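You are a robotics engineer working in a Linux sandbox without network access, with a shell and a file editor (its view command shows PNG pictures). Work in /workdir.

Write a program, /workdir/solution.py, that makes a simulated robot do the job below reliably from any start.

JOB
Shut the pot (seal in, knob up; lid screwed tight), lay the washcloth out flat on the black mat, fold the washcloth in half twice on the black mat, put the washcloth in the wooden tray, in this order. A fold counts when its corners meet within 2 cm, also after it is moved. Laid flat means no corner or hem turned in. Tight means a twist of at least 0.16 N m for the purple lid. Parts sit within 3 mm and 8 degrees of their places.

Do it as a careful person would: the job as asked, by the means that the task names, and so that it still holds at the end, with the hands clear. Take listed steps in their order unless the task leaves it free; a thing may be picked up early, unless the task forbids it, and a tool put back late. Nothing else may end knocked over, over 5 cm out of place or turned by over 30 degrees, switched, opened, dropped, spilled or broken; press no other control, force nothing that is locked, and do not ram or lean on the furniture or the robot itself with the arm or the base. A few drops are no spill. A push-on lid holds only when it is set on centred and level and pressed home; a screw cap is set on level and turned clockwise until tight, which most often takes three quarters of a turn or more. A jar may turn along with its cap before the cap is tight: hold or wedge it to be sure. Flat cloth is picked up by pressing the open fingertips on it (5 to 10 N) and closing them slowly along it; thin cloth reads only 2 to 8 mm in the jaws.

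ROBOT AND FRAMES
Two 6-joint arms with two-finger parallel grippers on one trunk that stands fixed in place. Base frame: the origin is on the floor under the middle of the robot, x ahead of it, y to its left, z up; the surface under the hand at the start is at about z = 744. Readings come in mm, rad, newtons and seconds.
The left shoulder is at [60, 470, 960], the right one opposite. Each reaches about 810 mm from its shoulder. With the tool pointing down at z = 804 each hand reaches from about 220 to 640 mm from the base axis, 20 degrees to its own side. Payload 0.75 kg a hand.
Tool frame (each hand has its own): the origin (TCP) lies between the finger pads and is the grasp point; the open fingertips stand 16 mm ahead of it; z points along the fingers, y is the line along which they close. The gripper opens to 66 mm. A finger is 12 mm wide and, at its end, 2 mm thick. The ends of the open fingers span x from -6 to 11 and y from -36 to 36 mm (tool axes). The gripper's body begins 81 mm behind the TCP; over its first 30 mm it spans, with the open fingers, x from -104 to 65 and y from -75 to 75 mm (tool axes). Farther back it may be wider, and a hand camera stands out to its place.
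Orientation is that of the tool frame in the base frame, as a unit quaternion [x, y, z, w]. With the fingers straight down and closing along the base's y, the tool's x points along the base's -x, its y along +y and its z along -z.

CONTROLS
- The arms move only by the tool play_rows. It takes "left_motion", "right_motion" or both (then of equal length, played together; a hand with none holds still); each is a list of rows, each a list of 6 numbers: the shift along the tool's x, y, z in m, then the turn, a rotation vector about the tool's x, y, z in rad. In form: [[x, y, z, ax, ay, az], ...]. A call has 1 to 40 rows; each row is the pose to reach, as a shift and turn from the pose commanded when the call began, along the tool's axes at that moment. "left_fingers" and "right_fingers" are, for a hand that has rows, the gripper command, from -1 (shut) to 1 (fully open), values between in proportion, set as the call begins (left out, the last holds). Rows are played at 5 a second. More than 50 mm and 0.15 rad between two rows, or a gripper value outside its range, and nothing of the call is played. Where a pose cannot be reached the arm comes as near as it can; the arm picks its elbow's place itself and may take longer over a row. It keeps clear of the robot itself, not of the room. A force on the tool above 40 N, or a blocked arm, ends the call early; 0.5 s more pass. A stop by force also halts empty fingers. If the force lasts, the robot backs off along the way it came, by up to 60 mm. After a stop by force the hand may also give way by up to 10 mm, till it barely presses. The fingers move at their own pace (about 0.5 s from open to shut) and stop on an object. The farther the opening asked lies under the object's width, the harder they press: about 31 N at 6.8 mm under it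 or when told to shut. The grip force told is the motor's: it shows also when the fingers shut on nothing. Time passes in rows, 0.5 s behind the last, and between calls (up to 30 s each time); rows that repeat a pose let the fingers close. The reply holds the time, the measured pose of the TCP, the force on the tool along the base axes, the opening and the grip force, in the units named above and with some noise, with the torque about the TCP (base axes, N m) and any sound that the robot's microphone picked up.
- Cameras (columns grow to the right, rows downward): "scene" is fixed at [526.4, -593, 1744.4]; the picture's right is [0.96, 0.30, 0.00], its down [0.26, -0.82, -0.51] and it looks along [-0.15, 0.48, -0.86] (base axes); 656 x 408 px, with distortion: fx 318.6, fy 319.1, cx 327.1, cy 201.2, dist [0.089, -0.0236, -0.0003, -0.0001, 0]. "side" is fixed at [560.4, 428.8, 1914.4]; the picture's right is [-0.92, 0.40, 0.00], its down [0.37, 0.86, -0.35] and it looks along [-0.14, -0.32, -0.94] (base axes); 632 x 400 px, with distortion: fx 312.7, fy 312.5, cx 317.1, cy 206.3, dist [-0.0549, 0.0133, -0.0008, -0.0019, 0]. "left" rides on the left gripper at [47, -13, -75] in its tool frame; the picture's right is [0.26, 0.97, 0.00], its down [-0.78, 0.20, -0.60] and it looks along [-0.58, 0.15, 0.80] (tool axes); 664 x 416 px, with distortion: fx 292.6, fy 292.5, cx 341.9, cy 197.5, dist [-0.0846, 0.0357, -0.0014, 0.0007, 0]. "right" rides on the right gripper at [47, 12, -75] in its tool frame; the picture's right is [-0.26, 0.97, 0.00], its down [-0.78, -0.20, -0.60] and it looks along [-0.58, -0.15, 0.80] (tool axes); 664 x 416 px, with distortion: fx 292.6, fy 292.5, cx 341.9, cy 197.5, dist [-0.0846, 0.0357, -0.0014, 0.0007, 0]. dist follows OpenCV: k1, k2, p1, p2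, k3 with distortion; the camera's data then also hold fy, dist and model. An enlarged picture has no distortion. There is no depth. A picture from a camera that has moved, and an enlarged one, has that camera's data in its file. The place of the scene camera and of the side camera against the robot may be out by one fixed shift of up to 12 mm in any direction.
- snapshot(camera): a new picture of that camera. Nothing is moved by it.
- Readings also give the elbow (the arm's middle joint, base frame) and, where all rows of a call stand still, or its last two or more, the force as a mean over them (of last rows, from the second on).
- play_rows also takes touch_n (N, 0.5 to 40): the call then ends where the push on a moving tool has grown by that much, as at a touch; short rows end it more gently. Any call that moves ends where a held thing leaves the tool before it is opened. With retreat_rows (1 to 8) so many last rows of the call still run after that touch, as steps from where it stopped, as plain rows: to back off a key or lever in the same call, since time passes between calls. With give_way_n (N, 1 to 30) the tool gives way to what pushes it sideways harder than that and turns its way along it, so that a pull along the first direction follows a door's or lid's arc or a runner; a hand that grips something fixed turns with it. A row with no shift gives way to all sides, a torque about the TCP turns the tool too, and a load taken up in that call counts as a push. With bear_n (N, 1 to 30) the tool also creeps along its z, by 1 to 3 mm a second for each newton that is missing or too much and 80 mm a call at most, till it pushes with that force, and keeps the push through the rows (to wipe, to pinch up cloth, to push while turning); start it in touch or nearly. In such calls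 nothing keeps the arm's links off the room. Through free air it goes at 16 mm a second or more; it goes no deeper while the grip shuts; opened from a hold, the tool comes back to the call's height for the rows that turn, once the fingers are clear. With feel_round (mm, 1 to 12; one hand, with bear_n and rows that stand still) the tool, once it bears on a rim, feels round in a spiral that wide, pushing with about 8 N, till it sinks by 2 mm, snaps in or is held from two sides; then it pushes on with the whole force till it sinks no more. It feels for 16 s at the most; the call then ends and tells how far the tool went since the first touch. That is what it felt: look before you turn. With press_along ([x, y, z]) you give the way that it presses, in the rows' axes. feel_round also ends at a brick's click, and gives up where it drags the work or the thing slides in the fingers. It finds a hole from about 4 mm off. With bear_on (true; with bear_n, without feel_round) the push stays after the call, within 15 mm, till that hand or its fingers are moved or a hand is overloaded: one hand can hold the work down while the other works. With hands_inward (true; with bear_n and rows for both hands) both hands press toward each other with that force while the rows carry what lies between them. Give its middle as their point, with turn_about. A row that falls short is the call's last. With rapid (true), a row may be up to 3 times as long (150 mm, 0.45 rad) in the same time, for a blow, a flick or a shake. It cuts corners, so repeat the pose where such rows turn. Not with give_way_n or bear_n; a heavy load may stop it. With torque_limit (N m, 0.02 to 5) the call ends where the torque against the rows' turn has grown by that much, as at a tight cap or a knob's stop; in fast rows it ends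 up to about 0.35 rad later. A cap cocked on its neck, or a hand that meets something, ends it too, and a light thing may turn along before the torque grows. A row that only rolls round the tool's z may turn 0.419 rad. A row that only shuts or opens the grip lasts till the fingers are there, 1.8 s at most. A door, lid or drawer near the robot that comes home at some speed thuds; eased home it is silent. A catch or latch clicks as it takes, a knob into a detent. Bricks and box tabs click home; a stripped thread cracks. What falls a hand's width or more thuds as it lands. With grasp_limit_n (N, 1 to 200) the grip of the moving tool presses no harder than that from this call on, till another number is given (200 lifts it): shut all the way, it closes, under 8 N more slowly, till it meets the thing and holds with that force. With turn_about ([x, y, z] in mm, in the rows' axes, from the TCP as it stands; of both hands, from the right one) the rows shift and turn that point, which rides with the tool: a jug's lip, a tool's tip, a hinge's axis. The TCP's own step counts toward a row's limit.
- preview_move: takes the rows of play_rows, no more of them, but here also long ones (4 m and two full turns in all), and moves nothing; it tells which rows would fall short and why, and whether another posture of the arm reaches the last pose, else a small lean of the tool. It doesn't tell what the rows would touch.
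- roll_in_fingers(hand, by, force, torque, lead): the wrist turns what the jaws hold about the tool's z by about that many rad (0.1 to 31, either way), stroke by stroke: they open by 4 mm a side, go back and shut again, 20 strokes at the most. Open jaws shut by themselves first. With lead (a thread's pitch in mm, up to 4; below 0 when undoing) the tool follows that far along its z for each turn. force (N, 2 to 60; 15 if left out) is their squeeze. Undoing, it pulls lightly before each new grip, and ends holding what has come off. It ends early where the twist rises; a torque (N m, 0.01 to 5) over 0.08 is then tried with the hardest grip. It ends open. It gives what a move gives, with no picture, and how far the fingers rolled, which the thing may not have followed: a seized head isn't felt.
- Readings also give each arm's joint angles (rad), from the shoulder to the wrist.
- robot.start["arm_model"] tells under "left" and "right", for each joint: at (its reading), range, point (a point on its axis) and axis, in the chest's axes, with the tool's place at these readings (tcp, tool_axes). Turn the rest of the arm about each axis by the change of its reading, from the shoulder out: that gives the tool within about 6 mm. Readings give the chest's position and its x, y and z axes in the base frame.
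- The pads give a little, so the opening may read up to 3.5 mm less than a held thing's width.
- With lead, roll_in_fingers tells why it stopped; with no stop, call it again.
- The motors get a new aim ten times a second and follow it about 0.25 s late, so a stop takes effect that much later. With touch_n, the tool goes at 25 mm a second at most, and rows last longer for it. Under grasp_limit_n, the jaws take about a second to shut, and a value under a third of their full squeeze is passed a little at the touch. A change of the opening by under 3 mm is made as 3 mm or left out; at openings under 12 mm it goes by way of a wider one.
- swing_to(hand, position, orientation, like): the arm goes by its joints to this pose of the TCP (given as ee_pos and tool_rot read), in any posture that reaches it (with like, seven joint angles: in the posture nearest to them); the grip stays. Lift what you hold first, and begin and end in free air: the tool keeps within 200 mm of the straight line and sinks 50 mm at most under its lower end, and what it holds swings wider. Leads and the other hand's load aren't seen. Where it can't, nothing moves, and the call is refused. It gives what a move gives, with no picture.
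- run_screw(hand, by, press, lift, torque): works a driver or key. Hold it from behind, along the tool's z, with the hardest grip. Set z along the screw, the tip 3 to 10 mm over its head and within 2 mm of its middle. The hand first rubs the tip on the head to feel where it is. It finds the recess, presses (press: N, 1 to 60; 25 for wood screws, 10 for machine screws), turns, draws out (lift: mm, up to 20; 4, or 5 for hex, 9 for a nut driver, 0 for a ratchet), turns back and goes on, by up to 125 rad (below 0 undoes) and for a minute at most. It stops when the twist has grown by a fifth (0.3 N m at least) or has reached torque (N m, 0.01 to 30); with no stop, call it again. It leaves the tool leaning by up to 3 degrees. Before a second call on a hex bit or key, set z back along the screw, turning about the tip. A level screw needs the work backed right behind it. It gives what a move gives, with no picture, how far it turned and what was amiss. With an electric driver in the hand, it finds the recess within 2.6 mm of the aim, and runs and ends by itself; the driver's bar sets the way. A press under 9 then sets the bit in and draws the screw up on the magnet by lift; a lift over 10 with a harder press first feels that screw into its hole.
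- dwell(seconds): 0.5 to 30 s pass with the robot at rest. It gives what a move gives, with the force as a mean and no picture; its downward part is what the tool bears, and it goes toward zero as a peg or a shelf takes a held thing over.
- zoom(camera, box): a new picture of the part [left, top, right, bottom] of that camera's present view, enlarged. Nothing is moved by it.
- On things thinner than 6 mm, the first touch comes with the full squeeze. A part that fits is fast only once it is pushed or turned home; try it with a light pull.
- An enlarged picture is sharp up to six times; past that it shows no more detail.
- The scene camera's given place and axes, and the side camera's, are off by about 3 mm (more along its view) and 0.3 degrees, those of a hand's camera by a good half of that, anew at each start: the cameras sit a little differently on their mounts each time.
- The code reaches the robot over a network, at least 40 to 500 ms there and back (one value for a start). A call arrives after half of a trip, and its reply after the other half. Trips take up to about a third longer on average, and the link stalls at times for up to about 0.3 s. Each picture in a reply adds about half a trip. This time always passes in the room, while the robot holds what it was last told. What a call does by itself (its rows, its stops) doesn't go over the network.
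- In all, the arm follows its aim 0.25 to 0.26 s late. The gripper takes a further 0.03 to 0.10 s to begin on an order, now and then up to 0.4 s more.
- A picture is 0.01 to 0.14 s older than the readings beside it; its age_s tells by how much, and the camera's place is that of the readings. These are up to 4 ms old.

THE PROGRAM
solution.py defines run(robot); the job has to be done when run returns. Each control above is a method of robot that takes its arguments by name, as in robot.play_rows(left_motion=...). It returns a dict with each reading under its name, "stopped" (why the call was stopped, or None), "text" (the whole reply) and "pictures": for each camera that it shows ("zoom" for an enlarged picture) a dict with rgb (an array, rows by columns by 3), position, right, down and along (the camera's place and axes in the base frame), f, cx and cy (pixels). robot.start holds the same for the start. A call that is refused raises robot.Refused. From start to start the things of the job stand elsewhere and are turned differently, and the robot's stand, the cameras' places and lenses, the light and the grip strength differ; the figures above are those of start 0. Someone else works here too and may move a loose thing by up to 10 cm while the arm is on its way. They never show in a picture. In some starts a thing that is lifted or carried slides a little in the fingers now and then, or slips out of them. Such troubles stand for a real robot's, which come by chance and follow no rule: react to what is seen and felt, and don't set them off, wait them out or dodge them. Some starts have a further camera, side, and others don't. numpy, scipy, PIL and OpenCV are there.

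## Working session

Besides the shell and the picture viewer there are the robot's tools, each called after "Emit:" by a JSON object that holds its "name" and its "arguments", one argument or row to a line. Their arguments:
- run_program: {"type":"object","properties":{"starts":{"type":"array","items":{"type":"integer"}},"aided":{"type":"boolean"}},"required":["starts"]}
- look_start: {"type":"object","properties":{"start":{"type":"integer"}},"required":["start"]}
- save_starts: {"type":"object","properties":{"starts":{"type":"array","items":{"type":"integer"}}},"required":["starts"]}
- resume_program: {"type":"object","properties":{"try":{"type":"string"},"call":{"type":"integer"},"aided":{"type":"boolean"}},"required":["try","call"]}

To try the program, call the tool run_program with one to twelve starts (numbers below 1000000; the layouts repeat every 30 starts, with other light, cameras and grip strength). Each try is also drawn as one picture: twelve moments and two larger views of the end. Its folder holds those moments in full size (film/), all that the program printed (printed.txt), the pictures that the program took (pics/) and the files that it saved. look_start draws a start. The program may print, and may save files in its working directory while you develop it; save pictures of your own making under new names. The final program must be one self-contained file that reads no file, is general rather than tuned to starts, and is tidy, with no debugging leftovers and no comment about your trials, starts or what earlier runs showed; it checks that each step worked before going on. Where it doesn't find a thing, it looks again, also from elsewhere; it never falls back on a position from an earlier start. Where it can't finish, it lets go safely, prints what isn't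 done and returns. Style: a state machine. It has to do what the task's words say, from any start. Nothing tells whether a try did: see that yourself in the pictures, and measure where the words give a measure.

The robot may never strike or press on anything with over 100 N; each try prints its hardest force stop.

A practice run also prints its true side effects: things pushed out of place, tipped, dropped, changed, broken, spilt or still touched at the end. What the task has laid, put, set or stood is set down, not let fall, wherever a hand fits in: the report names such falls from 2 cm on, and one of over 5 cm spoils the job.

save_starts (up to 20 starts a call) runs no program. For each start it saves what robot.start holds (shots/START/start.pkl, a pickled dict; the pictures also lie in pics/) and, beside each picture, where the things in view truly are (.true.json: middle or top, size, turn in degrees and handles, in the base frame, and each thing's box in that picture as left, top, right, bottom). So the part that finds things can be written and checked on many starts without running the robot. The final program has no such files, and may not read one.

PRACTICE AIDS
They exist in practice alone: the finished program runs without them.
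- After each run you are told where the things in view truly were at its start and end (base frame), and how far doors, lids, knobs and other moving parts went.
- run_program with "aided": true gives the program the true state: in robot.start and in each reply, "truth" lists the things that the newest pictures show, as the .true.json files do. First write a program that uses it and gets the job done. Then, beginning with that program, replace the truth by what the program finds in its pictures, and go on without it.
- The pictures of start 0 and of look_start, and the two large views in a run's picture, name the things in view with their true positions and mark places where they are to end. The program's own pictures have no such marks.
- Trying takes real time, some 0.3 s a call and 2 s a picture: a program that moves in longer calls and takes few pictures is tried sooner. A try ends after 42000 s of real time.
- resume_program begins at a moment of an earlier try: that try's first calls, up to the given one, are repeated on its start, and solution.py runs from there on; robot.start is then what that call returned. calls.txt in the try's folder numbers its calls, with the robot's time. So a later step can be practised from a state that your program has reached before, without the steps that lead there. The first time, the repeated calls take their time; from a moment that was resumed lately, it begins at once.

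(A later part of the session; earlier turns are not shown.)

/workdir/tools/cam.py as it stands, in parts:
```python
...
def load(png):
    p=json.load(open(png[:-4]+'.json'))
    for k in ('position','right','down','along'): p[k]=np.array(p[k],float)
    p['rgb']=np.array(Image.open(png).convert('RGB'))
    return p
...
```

```bash
cd /workdir && cat src/40_survey.py src/60_clothview.py src/65_clothmoves.py src/dev.py
```

```text
def within_reach(arm, pose):
    """The pose, drawn in towards the shoulder as far as it needs to be."""
    for _ in range(40):
        if length(arm.wrist(pose) - arm.shoulder) < arm.STRETCH - 15:
            break
        pose = pose.shifted(-10 * at_height(heading(arm.azimuth(pose.p)), 0.0))
    return pose


def rest_pose(arm):
    return Pose(arm.shoulder + [230, -arm.side * 30, 60], tool_axes(-arm.side * 0.15))


def park(rig, arms=None):
    """Up first, then back beside the shoulder, where no view of the table is blocked."""
    goals = {}
    for arm in arms or rig.arms:
        here = arm.pose
        goals[arm] = [within_reach(arm, Pose(at_height(here.p, max(here.p[2], 880)), here.R)), rest_pose(arm)]
    rig.move(goals, speed=200)


# Places from the mat's middle (y to the arm's own side), height, yaw and tilt in degrees.
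SURVEY_VIEWS = ((-200, 330, 990, -50, -15), (-200, 150, 1010, -25, -10), (-230, 150, 900, 10, 15),
                (-60, 160, 890, -50, 30), (20, 230, 960, -115, 20), (-120, 260, 930, -80, 0))


def finger_mask(pictures):
    """Pixels that are dark in all of a hand's pictures."""
    light = np.sort([picture.colour[..., 2] for picture in pictures], axis=0)[-2]
    return cv2.dilate((light < -0.85).astype(np.uint8), disc(5)).astype(np.float32)


def calibrate_arms(rig, mat):
    pictures = {arm: [] for arm in rig.arms}
    for x, y, z, yaw, tilt in SURVEY_VIEWS:
        goals = {}
        for arm in rig.arms:
            place = at_height(mat.place([x, arm.side * y]), z)
            axes = tool_axes(arm.side * np.radians(yaw), np.radians(tilt), arm.azimuth(place))
            goals[arm] = within_reach(arm, Pose(place, axes))
        rig.move(goals, speed=200, rest=2)
        for arm in rig.arms:
            pictures[arm].append(rig.look(arm.name))
    for arm in rig.arms:
        arm.fingers = finger_mask(pictures[arm])
    return all([arm.calibrate(pictures[arm], mat, (60, 40, 20, 10, 5)) > 150 for arm in rig.arms])


CLOTH_SIDE = 300.0
CLOTH_Z = MAT_Z + 1.5
FIRST_STRIPE, STRIPE_PITCH = 30.0, 60.0


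def yellowness(colour):
    return -0.5 * colour[..., 0] + 2 * colour[..., 1]


def cloth_masks(colour, step):
    """Where a plan shows cloth, and where it shows the cloth's white stripes."""
    yellow = cv2.morphologyEx((yellowness(colour) > 0.62).astype(np.uint8), cv2.MORPH_OPEN, disc(2 / step))
    white = (colour[..., 2] > -0.05) & (colour[..., 0] < -0.2) & (cv2.dilate(yellow, disc(10 / step)) > 0)
    cloth = cv2.morphologyEx(yellow | white, cv2.MORPH_CLOSE, disc(7 / step))
    return cv2.morphologyEx(cloth, cv2.MORPH_OPEN, disc(2 / step)) > 0, (cloth > 0) & (yellow == 0)


def fit_line(points):
    """A point on the line, its direction from the first point to the last, and the largest miss."""
    middle = points.mean(axis=0)
    direction = np.linalg.svd(points - middle)[2][0]
    direction = direction * np.sign(direction @ (points[-1] - points[0]) + 1e-9)
    return middle, direction, np.abs((points - middle) @ across(direction)).max()


def crossing(a, along_a, b, along_b):
    return a + along_a * ((b - a) @ across(along_b)) / (along_a @ across(along_b) + 1e-9)


class Corner:
    """A sharp bend of the cloth's outline. Its score tells how much it is like a flat corner of the hem."""

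    def __init__(self, view, index):
        lines = [fit_line(view.along(index, way * np.arange(8, 41, 2))) for way in (1, -1)]
        self.index = index
        self.legs = np.array([line[1] for line in lines])
        self.angle = np.arccos(np.clip(self.legs[0] @ self.legs[1], -1, 1))
        self.inward = unit(self.legs.sum(axis=0))
        self.place = crossing(*lines[0][:2], *lines[1][:2])
        if length(self.place - view.outline[index]) > 10:
            self.place = view.outline[index]
        self.hems = [view.straight_run(index, way) for way in (1, -1)]
        square = abs(self.angle - np.pi / 2) < 0.3 and max(line[2] for line in lines) < 3.5
        self.score = max(self.pattern(view, *legs) for legs in (self.legs, self.legs[::-1])) if square else 0.0

    def pattern(self, view, along, other):
        """The share of a stripe along one hem that is white, less the share of white beside it."""
        def white(offsets):
            places = self.place + np.arange(6, 43, 4)[:, None, None] * along + np.array(offsets)[:, None] * other
            return view.at(view.stripes, places).mean()

        return max(white(stripe + np.array([-2, 0, 2])) - 2 * white(stripe + np.array([-21, -17, -13, 13, 17]))
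                   for stripe in FIRST_STRIPE + np.array([-3, 0, 3]))


class ClothView:
    """The cloth as several pictures show it from above."""

    def __init__(self, plan, pictures, z=CLOTH_Z):
        self.plan = plan
        seen = np.array([plan.draw(picture, z, picture.hidden) < 0.5 for picture in pictures])
        masks, stripes = np.swapaxes([cloth_masks(plan.draw(picture, z), plan.step) for picture in pictures], 0, 1)
        self.stripes = ((stripes & seen).sum(axis=0) / np.maximum(seen.sum(axis=0), 1)).astype(np.float32)
        self.unseen = cv2.dilate((~seen.any(axis=0)).astype(np.float32), disc(4 / plan.step))
        mask = (masks & seen).any(axis=0) & (masks | ~seen).all(axis=0)
        contours = cv2.findContours(mask.astype(np.uint8), cv2.RETR_EXTERNAL, cv2.CHAIN_APPROX_NONE)[0]
        contour = max(contours, key=cv2.contourArea, default=None)
        self.area = 0.0 if contour is None else cv2.contourArea(contour) * plan.step ** 2
        self.found = self.area > 1200
        if self.found:
            self.mask = cv2.drawContours(np.zeros(plan.shape, np.uint8), [contour], -1, 1, -1) > 0
            self.middle = plan.xy[self.mask].mean(axis=0)
            self.trace(plan.place(contour[:, 0]))
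            self.corners = [Corner(self, index) for index in self.bends()]
        dump_view(self, pictures, seen, z)  # DEV

    def trace(self, points):
        """The outline, a point every 2 mm, anticlockwise."""
        if (across(points - self.middle) * (np.roll(points, -1, axis=0) - points)).sum() < 0:
            points = points[::-1]
        points = np.mean([np.roll(points, k, axis=0) for k in range(-1, 2)], axis=0)
        run = np.r_[0, np.cumsum(np.linalg.norm(np.diff(points, axis=0, append=points[:1]), axis=1))]
        marks = np.arange(0, run[-1], 2.0)
        self.outline = np.column_stack([np.interp(marks, run[:-1], c, period=run[-1]) for c in points.T])
        self.clear = self.at(self.unseen, self.outline[None])[0] < 0.5

    def at(self, image, places):
        cells = self.plan.cell(places).astype(np.float32)
        return cv2.remap(image, cells[..., 0], cells[..., 1], cv2.INTER_LINEAR, borderMode=cv2.BORDER_REPLICATE)

    def along(self, index, distance):
        return self.outline[(index + np.round(np.asarray(distance) / 2).astype(int)) % len(self.outline)]

    def bends(self):
        """Where the outline is in clear view and turns outwards most sharply."""
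        ahead = unit(np.roll(self.outline, -10, axis=0) - self.outline)
        behind = unit(self.outline - np.roll(self.outline, 10, axis=0))
        bend = np.arctan2((across(behind) * ahead).sum(axis=1), (behind * ahead).sum(axis=1))
        near = range(-10, 11)
        sharpest = bend >= np.max([np.roll(bend, k) for k in near], axis=0)
        return np.flatnonzero(sharpest & (bend > 0.8) & np.all([np.roll(self.clear, k) for k in near], axis=0))

    def straight_run(self, index, way):
        """How far the outline runs on from a corner without a kink."""
        for distance in range(24, int(CLOTH_SIDE), 6):
            first, last = (self.along(index, way * np.array([start, start + 16])) for start in (8, distance))
            if (unit(first[1] - first[0]) @ unit(last[1] - last[0]) < 0.9
                    or not self.clear[(index + way * (distance + 16) // 2) % len(self.clear)]):
                break
        return distance + 6

    @property
    def true_corners(self):
        return [corner for corner in self.corners if corner.score > 0.5] if self.found else []


def nip_offset(axes):
    """From the TCP to where the fingertips meet the table: their lower corner if the hand leans."""
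    lean = np.clip(-axes[2, 0] / 0.25, 0, 1)
    return axes @ [2.5 + 7 * lean, 0, FINGER_TIP]


def nip_pose(nip, axes):
    return Pose(nip - nip_offset(axes), axes)


def nip_of(pose):
    return pose.p + nip_offset(pose.R)


def carry_pose(arm, tip, yaw, least_tilt=0.0):
    """Fingertips at tip, swung out from the shoulder no more than reach demands; drawn in if need be."""
    tip = np.array(tip, float)
    for _ in range(40):
        for tilt in np.arange(least_tilt, 1.6, 0.03):
            pose = nip_pose(tip, tool_axes(yaw, tilt, arm.azimuth(tip)))
            if arm.reaches(pose, arm.STRETCH - 5):
                pose.yaw = yaw
                return pose
        tip = tip - 8 * at_height(heading(arm.azimuth(tip)), 0.0)
    raise Trouble(f"the {arm.name} hand cannot carry the cloth there")


def pinch_pose(arm, tip, yaw, freedom=0.0):
    """Both fingertips level at tip, closing across yaw give or take freedom; None if out of reach."""
    best, best_cost = None, np.inf
    azimuth = arm.azimuth(tip)
    for change in np.arange(-freedom, freedom + 0.01, 0.1) if freedom else [0.0]:
        turned = azimuth + wrap(yaw + change - azimuth, np.pi)
        for tilt in np.arange(0.0, 0.85, 0.04):
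            pose = nip_pose(tip, tool_axes(turned, tilt))
            if arm.reaches(pose):
                cost = 2 * tilt ** 2 + change ** 2
                if cost < best_cost:
                    best, best_cost = pose, cost
                    best.yaw = turned
                break
    return best


def watch_pose(arm, target, distance=540.0):
    """The camera sees target between the open fingers, from as steeply above as it can."""
    target = at_height(target, MAT_Z)
    azimuth = arm.azimuth(target)
    sight = unit([0, 0, FINGER_TIP] - arm.mount.p)
    side = unit(np.cross(sight, np.cross([0, 1, 0], sight)))
    for slant in np.arange(0.2, 1.3, 0.04):
        aimed = tool_axes(azimuth, slant)
        axes = aimed @ np.array([np.cross(side, sight), side, sight])
        pose = Pose(target - distance * aimed[:, 2] - axes @ arm.mount.p, axes)
        if arm.reaches(pose, arm.STRETCH - 15):
            break
    return pose


def aim_pose(arm, eye, target):
    """The camera stands at eye and sees target between the open fingers."""
    sight = unit([0, 0, FINGER_TIP] - arm.mount.p)
    side = unit(np.cross(sight, np.cross([0, 1, 0], sight)))
    line = unit(target - eye)
    axes = tool_axes(bearing(line), np.arccos(-line[2])) @ np.array([np.cross(side, sight), side, sight])
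    return Pose(eye - axes @ arm.mount.p, axes)


def hanging_length(picture, tip):
    """How far the cloth hangs down from tip; 0 if it does not."""
    step = 2.0
    sideways = at_height(across(unit((tip - picture.pose.p)[:2])), 0.0)
    drops, offsets = np.arange(0, tip[2] - MAT_Z, step), np.arange(-200, 201, step)
    pixels = picture.project(tip - drops[:, None, None] * UP + offsets[:, None] * sideways)
    cloth = cloth_masks(picture.sample(pixels), step)[0]
    labels = cv2.connectedComponents(cloth.astype(np.uint8))[1]
    below = labels[(drops > 20) & (drops < 120)][:, np.abs(offsets) < 50]
    dump('hang', picture.sample(pixels, picture.rgb.astype(np.float32)) * (0.6 + 0.4 * cloth[..., None]))  # DEV
    if (below > 0).mean() < 0.15:
        return 0.0
    return float(drops[(labels == np.bincount(below[below > 0]).argmax()).any(axis=1)].max())


import pickle, time, io, traceback  # DEV
np.set_printoptions(precision=1, suppress=True, linewidth=220)  # DEV
_DEV = dict(calls=0, t=0.0, truth={}, f=None, quiet=False, t0=time.time())  # DEV
TRUTH = _DEV['truth']  # DEV
def log(*a):  # DEV
    if _DEV['quiet']: print(*a); return  # DEV
    if _DEV['f'] is None: _DEV['f'] = open('log.txt', 'w')  # DEV
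    a = [round(float(x), 2) if isinstance(x, (float, np.floating)) else x for x in a]  # DEV
    print('[%d %.0fs]' % (_DEV['calls'], _DEV['t']), *a, file=_DEV['f'], flush=True)  # DEV
def note_reply(control, args, r):  # DEV
    _DEV['calls'] += 1; _DEV['t'] = r.get('time', _DEV['t'])  # DEV
    for t in r.get('truth') or []: TRUTH[t['name']] = t  # DEV
    if r.get('stopped'): log('   stopped:', r['stopped'])  # DEV
    extra = {k: v for k, v in r.items() if not (k in ('stopped', 'text', 'time', 'truth', 'pictures', 'taken', 'arm_model', 'stops so far') or k.startswith(('left_', 'right_', 'chest')) or 'joints allow' in k or 'of its own' in k)}  # DEV
    if extra: log('   told:', extra)  # DEV
def note_picture(camera, p):  # DEV
    d = {k: v for k, v in vars(p).items() if k not in ('rgb', 'colour', 'hidden')}  # DEV
    d = {k: (v.p, v.R) if isinstance(v, Pose) else v for k, v in d.items()}  # DEV
    p.number = _DEV['calls']  # DEV
    _DEV.setdefault('pics', {})[_DEV['calls']] = dict(d, camera=camera, truth=dict(TRUTH), rgb=cv2.imencode('.png', p.rgb)[1] if _DEV.get('keep') else None, hidden=cv2.imencode('.png', (p.hidden > .5).astype(np.uint8))[1] if _DEV.get('keep') else None)  # DEV
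def keep(name, value):  # DEV
    pickle.dump(value, open(name + '.pkl', 'wb'))  # DEV
def dump(name, rgb):  # DEV
    if not _DEV['quiet']: cv2.imwrite('d%03d_%s.jpg' % (_DEV['calls'], name), np.nan_to_num(rgb).astype(np.uint8)[..., ::-1])  # DEV
def finish_dev():  # DEV
    keep('pics', _DEV.get('pics', {})); log('real seconds', time.time() - _DEV['t0'])  # DEV
def checkpoint(name, thing):  # DEV
    import copyreg  # DEV
    class P(pickle.Pickler):  # DEV
        def persistent_id(self, o):  # DEV
            if o is _DEV.get('robot'): return 'robot'  # DEV
            if isinstance(o, type) and globals().get(o.__name__) is o and o.__module__ == Pose.__module__: return o.__name__  # DEV
    P(open('ck_%s.pkl' % name, 'wb')).dump((thing, _DEV['calls'], dict(TRUTH))); log('checkpoint', name)  # DEV
def restore(path):  # DEV
    class U(pickle.Unpickler):  # DEV
        def persistent_load(self, i): return _DEV.get('robot') if i == 'robot' else globals()[i]  # DEV
    thing, _DEV['calls'], t = U(open(path, 'rb')).load(); TRUTH.update(t)  # DEV
    return thing  # DEV
def dump_view(v, pictures, seen, z):  # DEV
    plan = v.plan; ims = [np.nan_to_num(plan.draw(p, z, p.rgb.astype(np.float32))) * (0.4 + 0.6 * s[..., None]) for p, s in zip(pictures, seen)]  # DEV
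    ims = [np.ascontiguousarray(i.astype(np.uint8)) for i in ims]  # DEV
    if v.found:  # DEV
        for im in ims:  # DEV
            cv2.polylines(im, [plan.cell(v.outline).round().astype(np.int32)], True, (255, 0, 0), 1)  # DEV
            for c in v.corners:  # DEV
                q = plan.cell(c.place).astype(int).tolist(); cv2.circle(im, q, 4, (0, 255, 0) if c.score > .5 else (255, 0, 255), 1)  # DEV
                cv2.putText(im, '%.1f' % c.score, (q[0] + 5, q[1]), 0, .35, (255, 255, 255))  # DEV
        x = plan.cell(v.outline); a = np.maximum(x.min(0).astype(int) - 30, 0); b = x.max(0).astype(int) + 30  # DEV
        ims = [i[a[1]:b[1], a[0]:b[0]] for i in ims]  # DEV
        log('view area %.2f' % (v.area / 90000), [(c.place.round().astype(int).tolist(), int(np.degrees(c.angle)), round(float(c.score), 1), c.hems) for c in v.corners])  # DEV
    v.image = np.hstack(ims); dump('view', v.image)  # DEV
```

```bash
cd /workdir && cat exp/base.py exp/c4.py
```

```text
def begin(robot):
    _DEV['robot']=robot; _DEV['keep']=True
    rig=Rig(robot); note_reply('start',{},robot.start); _DEV['calls']=0
    mat=find_mat(rig.first['scene']); calibrate_arms(rig,mat); park(rig)
    for a in rig.arms: a.walls=mat.centre+[300,630]
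    rig.off=np.r_[mat.centre-TRUTH['black mat']['top'][:2],0] if TRUTH else np.zeros(3)
    return rig,mat
def resume(robot,V):
    _DEV['robot']=robot; _DEV['keep']=True
    out=restore('/workdir/runs/%s.pkl'%V['ck'])
    for a in out[0].arms:
        if not hasattr(a,'strain'): a.strain=np.zeros(6)
    return out
def corners(rig): return np.array(TRUTH['washcloth']['own_corners'])+rig.off
def logcloth(rig):
    if TRUTH: log('cloth',corners(rig).round(0).astype(int).tolist(),'open',TRUTH['washcloth']['lies_open'],'top',TRUTH['washcloth']['top_z'])
def st(tag,*arms):
    for a in arms: log(tag,a.name,'nip',nip_of(a.pose),'F',a.force,'open',a.opening)
def see(rig,centre,half=230,zs=(744,),cams=('scene',),name='see'):
    box=np.array([[centre[0]+a*half,centre[1]+b*half,z] for a in(-1,1) for b in(-1,1) for z in zs])
    P=[rig.look_at(c,box) for c in cams]
    dump(name,np.hstack([p.rgb for p in P])); logcloth(rig)
    return P
def watch(rig,arms,target,half=(280,320),distance=540):
    rig.move({a:[within_reach(a,Pose(at_height(a.pose.p,max(a.pose.p[2],860)),a.pose.R)),watch_pose(a,target,distance)] for a in arms},speed=200,rest=2,openings={a:66 for a in arms})
    P=[rig.look(a.name) for a in arms]; logcloth(rig)
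    return ClothView(Plan(target,half,1.5),P)
def pinch(rig,goals,opening=44,force=6):
    rig.move({a:[within_reach(a,P.shifted([0,0,90])),P.shifted([0,0,20]),P.shifted([0,0,8])] for a,P in goals.items()},openings={a:opening for a in goals})
    for a in goals:
        d=(a.pose.R.T@-UP).tolist(); log('goal',nip_of(goals[a]),'yaw',np.degrees(goals[a].yaw),'tilt',np.degrees(np.arccos(-goals[a].R[2,2])))
        rig.still([a],5,bear_n=force,press_along=d); st('bear',a)
        rig.still([a],3,{a:0},bear_n=force,press_along=d,grasp_limit_n=30); st('shut',a)
        a.yaw=goals[a].yaw
def lead(rig,tracks,speed=150,**kw):
    goals={}
    for a,tr in tracks.items():
        goals[a]=[]; t0,y0=nip_of(a.pose),a.yaw
        for tip,yaw in tr:
            for i in range(1,5): goals[a].append(carry_pose(a,t0+(tip-t0)*i/4,y0+(yaw-y0)*i/4))
            t0,y0=np.array(tip),yaw
        a.yaw=y0
    return rig.move(goals,speed=speed,**kw)
def release(rig,arms,w=40):
    rig.still(arms,2,{a:w for a in arms})
def run(robot):
    try: main(robot)
    except Exception: log(traceback.format_exc()); print('EXC')
    finally: finish_dev()
def variant():
    import glob,os
    Q=eval(open('/workdir/queue.txt').read()); first=Q[0]
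    n=len(set(os.path.basename(d)[:3] for d in glob.glob('/workdir/runs/*') if os.path.basename(d)[:3]>=first and os.path.exists(d+'/log.txt') and os.path.realpath(d)!=os.path.realpath('.')))
    log('variant',n,Q[1+n],os.getcwd()); return Q[1+n]
def close_up(rig,points,name,half=45,cams=('scene','side')):
    ims=[]
    for p in points:
        box=np.array([[p[0]+a*half,p[1]+b*half,z] for a in(-1,1) for b in(-1,1) for z in (744,790)])
        for c in cams: ims.append(cv2.resize(rig.look_at(c,box).rgb[:,120:540],(280,277)))
    dump(name,np.hstack(ims)); logcloth(rig)
def mismatch(rig):
    c=corners(rig); a=[c[0]-c[1],c[3]-c[2]]; b=[c[0]-c[3],c[1]-c[2]]
    log('MISMATCH',np.round(min(a,b,key=lambda t:np.abs(t).sum())).tolist(),'all',np.linalg.norm(c[:,None]-c,axis=2).max())
def arc(a,e,y1,h):
    s=nip_of(a.pose); tr=[]
    for u in np.linspace(0,np.pi,7)[1:]:
        k=(1-np.cos(u))/2; tr.append((s+(e-s)*k+UP*h*np.sin(u),a.yaw+(y1-a.yaw)*k))
    return tr
def extreme(v,d): return v.outline[np.argmax(v.outline@np.array(d,float))]
def scoop(rig,a,corner,inward,deep=24,out=10,roll=0.1,force=4,freedom=0.3,step=6,z=746):
    """inner finger stays deep inside corner"""
    w=deep+out; I=corner+deep*inward
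    P=pinch_pose(a,at_height(I,z),bearing(inward)+np.pi/2,freedom); c=across(heading(P.yaw)); c=c*np.sign(c@inward); a.yaw=P.yaw
    axes=turn(roll*at_height(-across(c),0.))@P.R
    def at(w,z): return Pose(at_height(I-c*w/2,z)-nip_offset(P.R)+FINGER_TIP*(P.R[:,2]-axes[:,2]),axes)
    G=at(w,z); nip=lambda: a.pose.tip+nip_offset(P.R)-FINGER_TIP*P.R[:,2]
    rig.move({a:[within_reach(a,G.shifted([0,0,70])),G.shifted([0,0,25]),G.shifted([0,0,10])]},openings={a:w},rest=1)
    log('scoop',a.name,'I',I,'yaw',np.degrees(P.yaw),'tilt',np.degrees(np.arccos(-P.R[2,2])),'err',nip()[:2]-(I-c*w/2),nip()[2])
    d=(a.pose.R.T@-UP).tolist()
    rig.still([a],5,bear_n=force,press_along=d)
    tr=[]
    while True:
        n=nip(); tr.append((round(a.opening),round((n[:2]+c*a.opening/2-I)@c,1),round((n[:2]-I)@across(c),1),round(n[2]-744,1),round(a.force[2])))
        if w==0: break
        w=w-step if w-step>=12 else 0
        e=np.clip((I-c*w/2-n[:2])@c,-3,9)*c
        row=np.r_[a.reading.R.T@at_height(e,0.)/1000,0,0,0].tolist()
        rig.call('play_rows',**{a.name+'_motion':[row]*(1 if w else 3),a.name+'_fingers':2*w/66-1},bear_n=force,press_along=d,grasp_limit_n=30)
    log('  (open,inner drift,side,z,F)',[tuple(float(x) for x in t) for t in tr],a.opening)
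def peek(rig,arms,name):
    dump(name,np.hstack([cv2.resize(rig.look(a.name).rgb,(498,312)) for a in arms])); logcloth(rig)
def own(rig,a,half=32):
    t=a.pose.tip; box=np.array([t+a.pose.R@[x*half*.6,y*half,0] for x in(-1,1) for y in(-1,1)])
    return cv2.resize(rig.look_at(a.name,box).rgb,(332,208))
def side(rig,b,t,half=35):
    box=np.array([t+[x*half,y*half,z] for x in(-1,1) for y in(-1,1) for z in(-5,20)])
    return cv2.resize(rig.look_at(b,box).rgb,(332,208))
def scoop2(rig,a,edge,inward,deep=16,out=8,roll=0.1,force=7,slide=1.0,freedom=0.0,z=746,film=None,cam='scene',R=None):
    w=deep+out; C=edge+(deep-w/2)*inward
    P=pinch_pose(a,at_height(C,z),bearing(inward)+np.pi/2,freedom); c=across(heading(P.yaw)); c=c*np.sign(c@inward); a.yaw=P.yaw
    axes=turn(roll*at_height(-across(c),0.))@P.R
    G=Pose(at_height(C,z)-nip_offset(P.R)+FINGER_TIP*(P.R[:,2]-axes[:,2]),axes); nip=lambda: a.pose.tip+nip_offset(P.R)-FINGER_TIP*P.R[:,2]
    def rec(tag):
        n=nip(); log('  ',tag,'open',a.opening,'in %.1f side %.1f z %.1f'%((n[:2]-edge)@c,(n[:2]-edge)@across(c),n[2]-744),'roll %.3f'%(a.pose.R[2,1]*np.sign(a.pose.R[:2,1]@c)),'F',a.force)
        if film is not None: film.append(np.vstack([own(rig,a),side(rig,cam,at_height(edge,744))])); logcloth(rig)
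    rig.move({a:[within_reach(a,G.shifted([0,0,70])),G.shifted([0,0,25]),G.shifted([0,0,9])]},openings={a:w},rest=1)
    log('scoop',a.name,edge,'yaw',np.degrees(P.yaw),'tilt',np.degrees(np.arccos(-P.R[2,2])))
    d=(a.pose.R.T@-UP).tolist()
    rig.still([a],5,bear_n=force,press_along=d); rec('landed')
    s=slide*w/2
    if s:
        goal=nip()[:2]+s*c
        row=np.r_[a.reading.R.T@at_height((s+1.5)*c,0.)/1000,0,0,0]
        rig.call('play_rows',**{a.name+'_motion':[(row*k).tolist() for k in(.33,.67,1,1)]},bear_n=force,press_along=d); rec('slid')
    rig.still([a],3,{a:0},bear_n=force,press_along=d,grasp_limit_n=30); rec('shut')
    return (nip()[:2]-edge)@c
def mid_edge(v,p,d):
    """outline point on the line through p along d, farthest along d"""
    k=np.abs((v.outline-p)@across(d))<3; q=v.outline[k]; return p+d*((q-p)@d).max()

def land(rig,goals,openings,force):
    rig.move({a:[within_reach(a,G.shifted([0,0,70])),G.shifted([0,0,30]),a.pushing(G,UP*12),a.pushing(G,UP*5)] for a,G in goals.items()},openings=openings,rest=1)
    rig.move({a:[a.pushing(G,UP*2),G,a.pushing(G,-UP*(force[a] if isinstance(force,dict) else force))] for a,G in goals.items()},speed=30,rest=1,touching=True)
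def shut(rig,arms,limit=30,rows=3):
    aims={a:a.reading.twisted(a.strain) for a in arms}
    rig.still(arms,rows,{a:0 for a in arms},grasp_limit_n=limit)
    for a in arms: a.strain=a.reading.twist_to(aims[a])
def scoop3(rig,a,edge,inward,deep=16,out=8,roll=0.1,force=7,freedom=0.0,z=745,film=None,cam='scene',limit=30):
    w=deep+out; C=edge+(deep-w/2)*inward
    P=pinch_pose(a,at_height(C,z),bearing(inward)+np.pi/2,freedom); c=across(heading(P.yaw)); c=c*np.sign(c@inward); a.yaw=P.yaw
    axes=turn(roll*at_height(-across(c),0.))@P.R
    G=Pose(at_height(C,z)-nip_offset(P.R)+FINGER_TIP*(P.R[:,2]-axes[:,2]),axes); nip=lambda: a.pose.tip+nip_offset(P.R)-FINGER_TIP*P.R[:,2]
    def rec(tag):
        n=nip(); log('  ',tag,'open',a.opening,'in %.1f side %.1f z %.1f'%((n[:2]-edge)@c,(n[:2]-edge)@across(c),n[2]-744),'roll %.3f'%(a.pose.R[2,1]*np.sign(a.pose.R[:2,1]@c)),'F',a.force)
        if film is not None: film.append(np.vstack([own(rig,a),side(rig,cam,at_height(edge,744))])); logcloth(rig)
    log('scoop',a.name,edge,'yaw',np.degrees(P.yaw),'tilt',np.degrees(np.arccos(-P.R[2,2])))
    land(rig,{a:G},{a:w},force); rec('landed')
    shut(rig,[a],limit); rec('shut')
    return (nip()[:2]-edge)@c
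def rolled(a,point,inward,roll,w,flip=None):
    """pose with the outer fingertip's face at point"""
    az=a.azimuth(point); yaw=az+wrap(bearing(inward)+np.pi/2-az,np.pi) if flip is None else bearing(inward)+flip*np.pi/2
    axes=turn(roll*at_height(-across(inward),0.))@tool_axes(yaw)
    y=axes[:,1]*np.sign(axes[:2,1]@inward)
    P=Pose(point+y*w/2+UP*2*np.sin(roll)-axes@[2.5,0,FINGER_TIP],axes); P.yaw=yaw
    return P
def dustpan(rig,a,edge,inward,roll=.5,w=24,sweep=16,sink=.4,film=None,cam='scene',flip=None,ref=None,speed=20,stages=1):
    def at(d,z,w=w): return rolled(a,at_height(edge+d*inward,z),inward,roll,w,flip)
    def lip():
        P=a.pose; y=P.R[:,1]*np.sign(P.R[:2,1]@inward); return P.p+P.R@[2.5,0,FINGER_TIP]-y*a.opening/2-UP*2*np.sin(roll)
    def rec(tag,pic=True):
        n=lip(); log('  ',tag,'open',a.opening,'in %.1f side %.1f z %.1f'%((n[:2]-edge)@inward,(n[:2]-edge)@across(inward),n[2]-744),'F',a.force)
        if film is not None and pic: film.append(np.vstack([own(rig,a,26),side(rig,cam,at_height(edge+10*inward,744),26)])); logcloth(rig)
    G=rolled(a,at_height(edge-20*inward if ref is None else ref,744),inward,roll,w,flip); a.yaw=G.yaw
    land(rig,{a:G},{a:w},4); rec('touch',0); z=lip()[2]; w=a.opening
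    rig.move({a:[at(-30,z+9,w),at(-42,z+7,w),at(-20,z+2,w)]},speed=60,rest=1); rec('runup',0)
    rig.move({a:[at(-6,z-sink,w)]},speed=speed,rest=1,touching=True); rec('down',0)
    for k in range(1,stages+1):
        rig.move({a:[at(-6+(sweep+6)*k/stages,z-sink,w)]},speed=speed,rest=1,touching=True,touch_n=14); rec('swept')
    S=at(sweep,z+1,3)
    rig.play({a:[S]*4},{a:0},touching=True,grasp_limit_n=30); rec('shut')
    return (nip_of(a.pose)[:2]-edge)@inward
def lean_pose(arm,nip,yaw,roll=0.0,towards=0.0):
    nip=np.array(nip,float); base=tool_axes(yaw,roll,towards); az=arm.azimuth(nip)
    for tilt in np.arange(0,1.3,0.03):
        P=nip_pose(nip,turn(tilt*np.array([np.sin(az),-np.cos(az),0.]))@base)
        if arm.reaches(P,arm.STRETCH-5): return P
    raise Trouble('lean %s'%nip)
def trace(rig,arm,pts,speed=100,n=3,**kw):
    """pts rows: x,y,z,yaw,roll,towards"""
    pts=np.array(pts,float); G=[]
    for p,q in zip(pts,pts[1:]):
        m=max(1,int(length(q[:3]-p[:3])/40))
        G+=[lean_pose(arm,r[:3],*r[3:]) for r in np.linspace(p,q,m+1)[1:]]
    return rig.move({arm:G},speed=speed,**kw)
def hang(rig,mat,a,over):
    b=rig.other(a); H=at_height(mat.place([-110,a.side*40]),MAT_Z+450)
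    t=a.pose.tip; y=a.azimuth(H)
    lead(rig,{a:[(t+[0,0,60],a.yaw),(at_height(over,MAT_Z+400),a.yaw),(H,y)]},speed=180)
    eye=b.shoulder+[230,b.side*-40,-10]
    rig.move({b:aim_pose(b,eye,a.pose.tip-[0,0,260])},speed=200,rest=2,openings={b:66})
    h=hanging_length(rig.look(b.name),a.pose.tip); logcloth(rig); log('HANG',h,'true',a.pose.tip[2]-corners(rig)[:,2].min(),'held at',np.sort(np.linalg.norm(corners(rig)-a.pose.tip,axis=1)))
    return h
def trail(rig,mat,a,h,drag=170):
    b=rig.other(a); rig.move({b:rest_pose(b).shifted([-40,b.side*60,0])},speed=200)
    S=mat.place([-180,-a.side*170]); d=unit(mat.place([100,a.side*330])-S); y=a.azimuth(at_height(mat.place([-100,0]),0))
    lead(rig,{a:[(at_height(S,MAT_Z+h+25),y)]},speed=180,rest=3)
    S=a.pose.tip[:2]
    lead(rig,{a:[(at_height(S+d*130,MAT_Z+h-45),y),(at_height(S+d*(drag+h-70),MAT_Z+90),y),(at_height(S+d*(drag+h-30),MAT_Z+20),y)]},speed=150,rest=1); st('trailed',a)
def tail(v,head):
    A=max(v.corners,key=lambda c:length(c.place-head[:2])); W=length(A.place-head[:2]); log('tail',A.place,W,A.score,'err',np.linalg.norm(corners(RIG)[:,:2]-A.place,axis=1).min()); return A,W
def main(robot):
    global RIG
    rig,mat=begin(robot); L,R=rig.arms; RIG=rig
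    c=np.array(TRUTH['washcloth']['centre'])+rig.off
    yc=np.clip(0,mat.centre[1]-45,mat.centre[1]+45)
    v=watch(rig,[L],c[:2])
    for i in np.argsort(-np.linalg.norm(v.outline-v.middle,axis=1))[::3]:
        p=v.outline[i]; d=unit(v.middle-p); P=pinch_pose(L,at_height(p+20*d,746),bearing(d),1.0)
        if P is not None: break
    onhem=False
    for attempt in range(4):
        pinch(rig,{L:P},opening=36)
        h=hang(rig,mat,L,v.middle)
        if h==0: return
        trail(rig,mat,L,h); head=L.pose.tip
        if onhem and 325<h<395: break
        release(rig,[L]); v=watch(rig,[L,R],(head[:2]+mat.place([-150,-100]))/2); park(rig,[R]); A,W=tail(v,head)
        w=(1,-1)[int(np.argmax(A.hems))]; d=min(max(A.hems)-8,80); onhem=h>260 and d>45
        if onhem:
            t=unit(v.along(A.index,w*d)-v.along(A.index,w*(d-25))); P=pinch_pose(L,at_height(v.along(A.index,w*d)+w*10*across(t),745),bearing(t),1.5)
        else: P=pinch_pose(L,at_height(A.place+20*A.inward,745),bearing(A.inward),1.5)
    else: return
    v=watch(rig,[R],mat.place([-90,-30])); A,W=tail(v,head)
    pinch(rig,{R:pinch_pose(R,at_height(A.place+20*A.inward,745),bearing(A.inward),.8)},opening=34)
    W=max(length(L.pose.tip-R.pose.tip)-5,h-35); log('W',W)
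    def both(x,z,W): return {a:np.array([mat.centre[0]+x,yc+a.side*W/2,MAT_Z+z]) for a in rig.arms}
    def spun():
        d=wrap(np.pi/2-bearing(L.pose.tip-R.pose.tip)); return {a:a.yaw+d for a in rig.arms}
    Y=spun(); T=[both(-230,255,W),both(-110,185,W),both(70,70,W),both(110,20,W)]
    lead(rig,{a:[(a.pose.tip+[0,0,180],a.yaw),(T[0][a],Y[a])] for a in rig.arms},rest=4); see(rig,mat.place([-230,0]),200,(760,1050))
    lead(rig,{a:[(t[a],Y[a]) for t in T[1:]] for a in rig.arms},rest=1)
    release(rig,[L]); v=watch(rig,[L],mat.place([-60,0]))
    D=min(v.corners,key=lambda k:k.place[0]); log('D',D.place,D.score,length(D.place-R.pose.tip[:2]),'err',np.linalg.norm(corners(RIG)[:,:2]-D.place,axis=1).min())
    if abs(length(D.place-R.pose.tip[:2])-280)>45: return
    pinch(rig,{L:pinch_pose(L,at_height(D.place+20*D.inward,745),bearing(D.inward),.8)},opening=34)
    W=268; Y=spun(); log('yaws',np.degrees(list(Y.values())))
    T=[both(-50,200,W),both(170,310,W),both(90,240,W),both(-130,55,W),both(-180,8,W)]
    lead(rig,{a:[(T[0][a],Y[a]),(T[1][a],Y[a])] for a in rig.arms},rest=4); see(rig,mat.place([100,0]),200,(760,1050))
    lead(rig,{a:[(t[a],Y[a]) for t in T[2:]] for a in rig.arms},rest=1)
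    release(rig,rig.arms); v=watch(rig,[L,R],mat.place([-50,0]))
    checkpoint('flat',(rig,mat))
```

```bash
cd /workdir && cat exp/f1.py exp/g6.py; cat tools/off.py tools/cam.py tools/flow.py lg
```

```text
def main(robot):
    V=variant(); rig,mat=resume(robot,V); L,R=rig.arms
    v=watch(rig,[L,R],mat.place([-50,-30]))
    K={(fx,a):v.outline[np.argmax(v.outline@[fx,a.side])] for fx in(-1,1) for a in rig.arms}
    f=V['from']; goals={}; ends={}
    for a in rig.arms:
        inw=unit([-f,-a.side]); inw2=unit([f,-a.side]); tip=at_height(K[f,a]+V['inset']*inw,745)
        if V['kind']=='scoop':
            if f<0: y0=-a.side*np.radians(135); y1=-a.side*np.radians(45); P=Pose.with_tip(tip,tool_axes(y0)); P.yaw=y0
            else: P=pinch_pose(a,tip,-a.side*np.radians(45)); y1=-a.side*np.radians(135)
        else:
            P=pinch_pose(a,tip,bearing(inw)); y1=P.yaw+V.get('spin',0)*a.side
        goals[a]=P; ends[a]=(at_height(K[-f,a]+V['end']*inw2,752),y1)
    pinch(rig,goals,opening=V['w'])
    close_up(rig,[a.pose.tip for a in rig.arms],'pinched')
    tr={}
    for a in rig.arms:
        s=a.pose.tip; e,y1=ends[a]; tr[a]=[]
        for u in np.linspace(0,np.pi,7)[1:]:
            k=(1-np.cos(u))/2; tr[a].append((s+(e-s)*k+UP*V['h']*np.sin(u),a.yaw+(y1-a.yaw)*k))
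    lead(rig,tr,speed=120,rest=2); st('end',L,R); log('ends',[e[0] for e in ends.values()])
    close_up(rig,[a.pose.tip for a in rig.arms],'laid')
    release(rig,rig.arms,26)
    rig.move({a:a.pose.shifted([0,0,50]) for a in rig.arms},speed=80)
    v=watch(rig,[L,R],mat.place([-50,-30])); mismatch(rig)
    checkpoint('fold1',(rig,mat))
def main(robot):
    V=variant(); rig,mat=resume(robot,V); L,R=rig.arms
    v=watch(rig,[L,R],mat.place([-110,-40])); u=V['u']; Y=np.array([0,1.]); H=np.pi/2
    p=mid_edge(v,extreme(v,[-1,1])*(1-u)+extreme(v,[1,1])*u,Y)
    got=dustpan(rig,L,p,-Y,**V['kw']); r0=V['kw']['roll']
    x,y,z=nip_of(L.pose); Z=744
    def P(y,h,r): return [x,y,Z+h,0,r,-H]
    trace(rig,L,[P(y,z-Z,r0),P(y+5,25,r0),P(y,150,.2),P(200,300,0),P(225,290,0)],speed=130,rest=3); st('hang',L)
    film=[side(rig,'scene',np.array([x,200,Z+130]),160)]; logcloth(rig)
    trace(rig,L,[P(225,290,0),P(130,225,0),P(-50,125,0)],speed=110,rest=1)
    v=watch(rig,[R],np.array([x,110]),distance=450); film+=[side(rig,'scene',np.array([x,60,Z+50]),120)]
    a,b=extreme(v,[-1,1]),extreme(v,[1,1]); q=mid_edge(v,a*(1-u)+b*u,Y); log('tail',a,b,q,'D',q[1]-nip_of(L.pose)[1]); park(rig,[R])
    ye=q[1]-V['end']; yf=q[1]-148; x=q[0]; s=nip_of(L.pose)
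    trace(rig,L,[[*s,0,0,-H]]+[P(yf+(ye-yf)*np.sin(t),V['z']+V['h']*np.cos(t),V['roll']*t/H) for t in np.linspace(0,H,6)],speed=90,rest=2); st('end',L)
    film+=[side(rig,'scene',np.array([x,90,Z]),90)]; logcloth(rig)
    release(rig,[L],26); Q=L.pose; rig.move({L:[Q.shifted([0,10,25]),Q.shifted([0,30,70])]},speed=80)
    v=watch(rig,[L,R],np.array([x,60])); mismatch(rig)
    film+=[side(rig,'scene',np.array([x,90,Z]),90)]; dump('fold',np.hstack(film))
    checkpoint('fold2',(rig,mat))
    u=V['u2']; p=mid_edge(v,extreme(v,[-1,-1])*(1-u)+extreme(v,[1,-1])*u,-Y)
    if V['anchor']:
        t=at_height(p+Y*V['anchor'],747.5); land(rig,{L:nip_pose(t,tool_axes(L.azimuth(t),0.5))},{L:0},6); st('anchor',L)
    film=[]; dustpan(rig,R,p,Y,film=film,cam='side',**V['kw2']); r0=V['kw2']['roll']
    if V['anchor']: park(rig,[L])
    x,y,z=nip_of(R.pose); T=np.array(TRUTH['cloth tray']['top'])+rig.off
    trace(rig,R,[[x,y,z,0,r0,H],[x,y,z+25,0,r0,H]],speed=80,rest=1); st('lifted',R); film.append(np.vstack([own(rig,R),side(rig,'side',R.pose.tip,50)])); dump('scoop',np.hstack(film)); logcloth(rig)
    def W(dx,h,r): return [T[0]+dx,T[1],T[2]+h,-H,r,0]
    trace(rig,R,[[x,y,z+25,0,r0,H],[x,y+10,z+110,0,.2,H],[x,y,z+195,0,0,H],W(100,195,0),W(130,155,0)],speed=120,rest=2); film=[side(rig,'scene',T+[110,0,80],110)]; logcloth(rig)
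    trace(rig,R,[W(130,155,0),W(60,105,.2),W(-20,45,.4),W(-65,12,.5)],speed=80,rest=2); film+=[side(rig,'scene',T,110)]; logcloth(rig)
    release(rig,[R],26); Q=R.pose; rig.move({R:[Q.shifted([-25,0,10]),Q.shifted([-35,0,70])]},speed=80); park(rig,[R]); film+=[side(rig,'scene',T,110),side(rig,'side',T,110)]; dump('tray',np.hstack(film)); logcloth(rig); mismatch(rig)
# offline access to the solution's code
import glob, pickle, numpy as np
src=''.join(open(f).read() for f in ['/workdir/src/10_geometry.py','/workdir/src/dev.py']+sorted(glob.glob('/workdir/src/[2-8]*.py')))
exec(compile(src,'sol','exec'))
_DEV['quiet']=True
def start(s): return pickle.load(open(f'/workdir/shots/{s}/start.pkl','rb'))
def runpics(d):
    out={}
    for n,r in pickle.load(open(d+'/pics.pkl','rb')).items():
        if r['rgb'] is None: continue
        p=Picture(dict(rgb=cv2.imdecode(r['rgb'],1),position=r['pose'][0],right=r['pose'][1][:,0],down=r['pose'][1][:,1],along=r['pose'][1][:,2],f=r['focal'][0],fy=r['focal'][1],cx=r['centre'][0],cy=r['centre'][1],dist=r['distortion']),r['table_colour'])
        p.camera=r['camera']; p.truth=r['truth']; p.number=n
        if r.get('tool'): p.tool=Pose(*r['tool'])
        if r.get('hidden') is not None: p.hidden=cv2.imdecode(r['hidden'],0).astype(np.float32)
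        out[n]=p
    return out
import pickle, json, glob, numpy as np, cv2
from PIL import Image
def load(png):
    p=json.load(open(png[:-4]+'.json'))
    for k in ('position','right','down','along'): p[k]=np.array(p[k],float)
    p['rgb']=np.array(Image.open(png).convert('RGB'))
    return p
def proj(p,X):
    R=np.array([p['right'],p['down'],p['along']]).T
    d=(np.array(X,float)-p['position'])@R
    x=d[...,0]/d[...,2];y=d[...,1]/d[...,2]
    k1,k2,p1,p2,k3=p.get('dist',[0]*5);r2=x*x+y*y;g=1+k1*r2+k2*r2*r2
    return np.stack([p['cx']+p['f']*(x*g+2*p1*x*y+p2*(r2+2*x*x)),p['cy']+p.get('fy',p['f'])*(y*g+p1*(r2+2*y*y)+2*p2*x*y)],-1)
def ortho(p,x0,x1,y0,y1,res,z=744):
    xs=np.arange(x1,x0,-res); ys=np.arange(y1,y0,-res)
    X,Y=np.meshgrid(xs,ys,indexing='ij')
    u=proj(p,np.stack([X,Y,np.full_like(X,z,dtype=float)],-1)).astype(np.float32)
    return cv2.remap(p['rgb'],u[...,0],u[...,1],cv2.INTER_CUBIC)
def truth(s):
    th={}
    for f in glob.glob(f'/workdir/shots/{s}/pics/*.true.json'):
        for t in json.load(open(f))['things']: th[t['name']]=t
    return th
import sys
from PIL import Image, ImageDraw
# flow layout: out scale files
def flow(files,out,scale=1.0,W=1500):
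    ims=[Image.open(f).convert('RGB') for f in files]
    ims=[i.resize((int(i.width*scale*(0.6 if i.width==664 else 1)),int(i.height*scale*(0.6 if i.width==664 else 1))),Image.LANCZOS) for i in ims]
    x=y=h=0;pos=[]
    for i in ims:
        if x+i.width>W and x: x=0;y+=h+3;h=0
        pos.append((x,y));x+=i.width+3;h=max(h,i.height)
    M=Image.new('RGB',(max(p[0]+i.width for p,i in zip(pos,ims)),y+h))
    for f,i,p in zip(files,ims,pos):
        t=f.split('start')[-1].replace('.jpg','').replace('_view',''); d=ImageDraw.Draw(i); d.rectangle((0,0,6*len(t)+4,11),fill=(0,0,0)); d.text((2,0),t,fill=(255,255,0)); M.paste(i,p)
    M.save(out)
flow(sys.argv[2:],'/workdir/viz/a.png',float(sys.argv[1]))
#!/bin/bash
# lg RUNDIR... : short log
cd /workdir; for r in "$@"; do echo "== $r"; grep -v "view area\|variant\|checkp\|told: {'stopped" runs/$r*/log.txt -h | cut -c1-${W:-190} | awk '{k=$0; sub(/^\[[^]]*\] /,"",k); if(k!=p)print; p=k}'; done
```

```bash
cd /workdir && python3 -c "
import json,glob
for f in sorted(glob.glob('shots/0/pics/*.true.json'))[:4]:
    d=json.load(open(f)); print(f)
    for t in d['things']: print('  ',t)
" | cut -c1-700 | head -24; ls runs; ls start0/pics
```

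```text
shots/0/pics/000_left.true.json
   {'name': 'body butter pot', 'centre': [329.0, 371.0, 766.0], 'size': [54.0, 54.0, 52.0], 'yaw': -95.0, 'tilt': 0, 'foot_top_z': [740.0, 792.0], 'box': [355, 41, 404, 98]}
   {'name': 'white seal', 'centre': [410.0, 619.0, 746.0], 'size': [41.0, 41.0, 12.0], 'yaw': 43.0, 'tilt': 0, 'foot_top_z': [740.0, 752.0], 'box': [492, 160, 519, 182]}
   {'name': 'purple lid', 'centre': [315.0, 464.0, 750.0], 'size': [55.0, 55.0, 21.0], 'yaw': -130.0, 'tilt': 0, 'foot_top_z': [740.0, 761.0], 'box': [426, 56, 477, 106]}
   {'name': 'washcloth', 'centre': [557.0, 480.0, 757.0], 'corners': [[445.0, 530.0, 747.0], [569.0, 384.0, 741.0], [628.0, 447.0, 749.0], [534.0, 624.0, 746.0]], 'top_z': 796.0, 'own_corners': [[566.0, 472.0, 741.0], [602.0, 387.0, 741.0], [498.0, 544.0, 741.0], [534.0, 624.0, 746.0]], 'lies_open': 0.3, 'box': [326, 180, 437, 250]}
   {'name': 'black mat', 'top': [490.0, 50.0, 744.0], 'size': [430.0, 420.0], 'yaw': -90.0}
   {'name': 'cloth tray', 'top': [495.0, -363.0, 746.0], 'size': [216.0, 336.0], 'yaw': -90.0}
shots/0/pics/000_right.true.json
   {'name': 'body butter pot', 'centre': [329.0, 371.0, 766.0], 'size': [54.0, 54.0, 52.0], 'yaw': -95.0, 'tilt': 0, 'foot_top_z': [740.0, 792.0], 'box': [675, -31, 715, 36]}
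   {'name': 'white seal', 'centre': [410.0, 619.0, 746.0], 'size': [41.0, 41.0, 12.0], 'yaw': 43.0, 'tilt': 0, 'foot_top_z': [740.0, 752.0]}
   {'name': 'purple lid', 'centre': [315.0, 464.0, 750.0], 'size': [55.0, 55.0, 21.0], 'yaw': -130.0, 'tilt': 0, 'foot_top_z': [740.0, 761.0]}
   {'name': 'washcloth', 'centre': [557.0, 480.0, 757.0], 'corners': [[445.0, 530.0, 747.0], [569.0, 384.0, 741.0], [628.0, 447.0, 749.0], [534.0, 624.0, 746.0]], 'top_z': 796.0, 'own_corners': [[566.0, 472.0, 741.0], [602.0, 387.0, 741.0], [498.0, 544.0, 741.0], [534.0, 624.0, 746.0]], 'lies_open': 0.3, 'box': [616, 223, 670, 237]}
   {'name': 'black mat', 'top': [490.0, 50.0, 744.0], 'size': [430.0, 420.0], 'yaw': -90.0}
   {'name': 'cloth tray', 'top': [495.0, -363.0, 746.0], 'size': [216.0, 336.0], 'yaw': -90.0}
shots/0/pics/000_scene.true.json
   {'name': 'body butter pot', 'centre': [329.0, 371.0, 766.0], 'size': [54.0, 54.0, 52.0], 'yaw': -95.0, 'tilt': 0, 'foot_top_z': [740.0, 792.0], 'box': [341, 110, 355, 128]}
   {'name': 'white seal', 'centre': [410.0, 619.0, 746.0], 'size': [41.0, 41.0, 12.0], 'yaw': 43.0, 'tilt': 0, 'foot_top_z': [740.0, 752.0], 'box': [374, 85, 383, 92]}
   {'name': 'purple lid', 'centre': [315.0, 464.0, 750.0], 'size': [55.0, 55.0, 21.0], 'yaw': -130.0, 'tilt': 0, 'foot_top_z': [740.0, 761.0], 'box': [344, 100, 357, 112]}
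   {'name': 'washcloth', 'centre': [557.0, 480.0, 757.0], 'corners': [[445.0, 530.0, 747.0], [569.0, 384.0, 741.0], [628.0, 447.0, 749.0], [534.0, 624.0, 746.0]], 'top_z': 796.0, 'own_corners': [[566.0, 472.0, 741.0], [602.0, 387.0, 741.0], [498.0, 544.0, 741.0], [534.0, 624.0, 746.0]], 'lies_open': 0.3, 'box': [382, 92, 422, 135]}
   {'name': 'black mat', 'top': [490.0, 50.0, 744.0], 'size': [430.0, 420.0], 'yaw': -90.0}
   {'name': 'cloth tray', 'top': [495.0, -363.0, 746.0], 'size': [216.0, 336.0], 'yaw': -90.0}
shots/0/pics/000_side.true.json
   {'name': 'body butter pot', 'centre': [329.0, 371.0, 766.0], 'size': [54.0, 54.0, 52.0], 'yaw': -95.0, 'tilt': 0, 'foot_top_z': [740.0, 792.0], 'box': [360, 270, 376, 286]}
   {'name': 'white seal', 'centre': [410.0, 619.0, 746.0], 'size': [41.0, 41.0, 12.0], 'yaw': 43.0, 'tilt': 0, 'foot_top_z': [740.0, 752.0], 'box': [372, 349, 383, 362]}
003_start0
005_start0
005_start14
005_start3
005_start8
006_start0
006_start33
007_start0
007_start8
008_start0
008_start1
008_start12
008_start14
008_start3
008_start6
008_start8
008_start9
009_start0
009_start12
009_start14
009_start23
009_start3
009_start5
009_start8
009_start9
010_start0
010_start14
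010_start23
010_start5
010_start8
010_start9
011_start9
012_start9
013_start9
014_start9
015_start9
016_start9
017_start9
018_start9
019_start9
020_start9
021_start9
022_start9
023_start9
024_start9
025_start9
026_start9
027_start9
000_left.json
000_left.png
000_right.json
000_right.png
000_scene.json
000_scene.png
000_side.json
000_side.png
```

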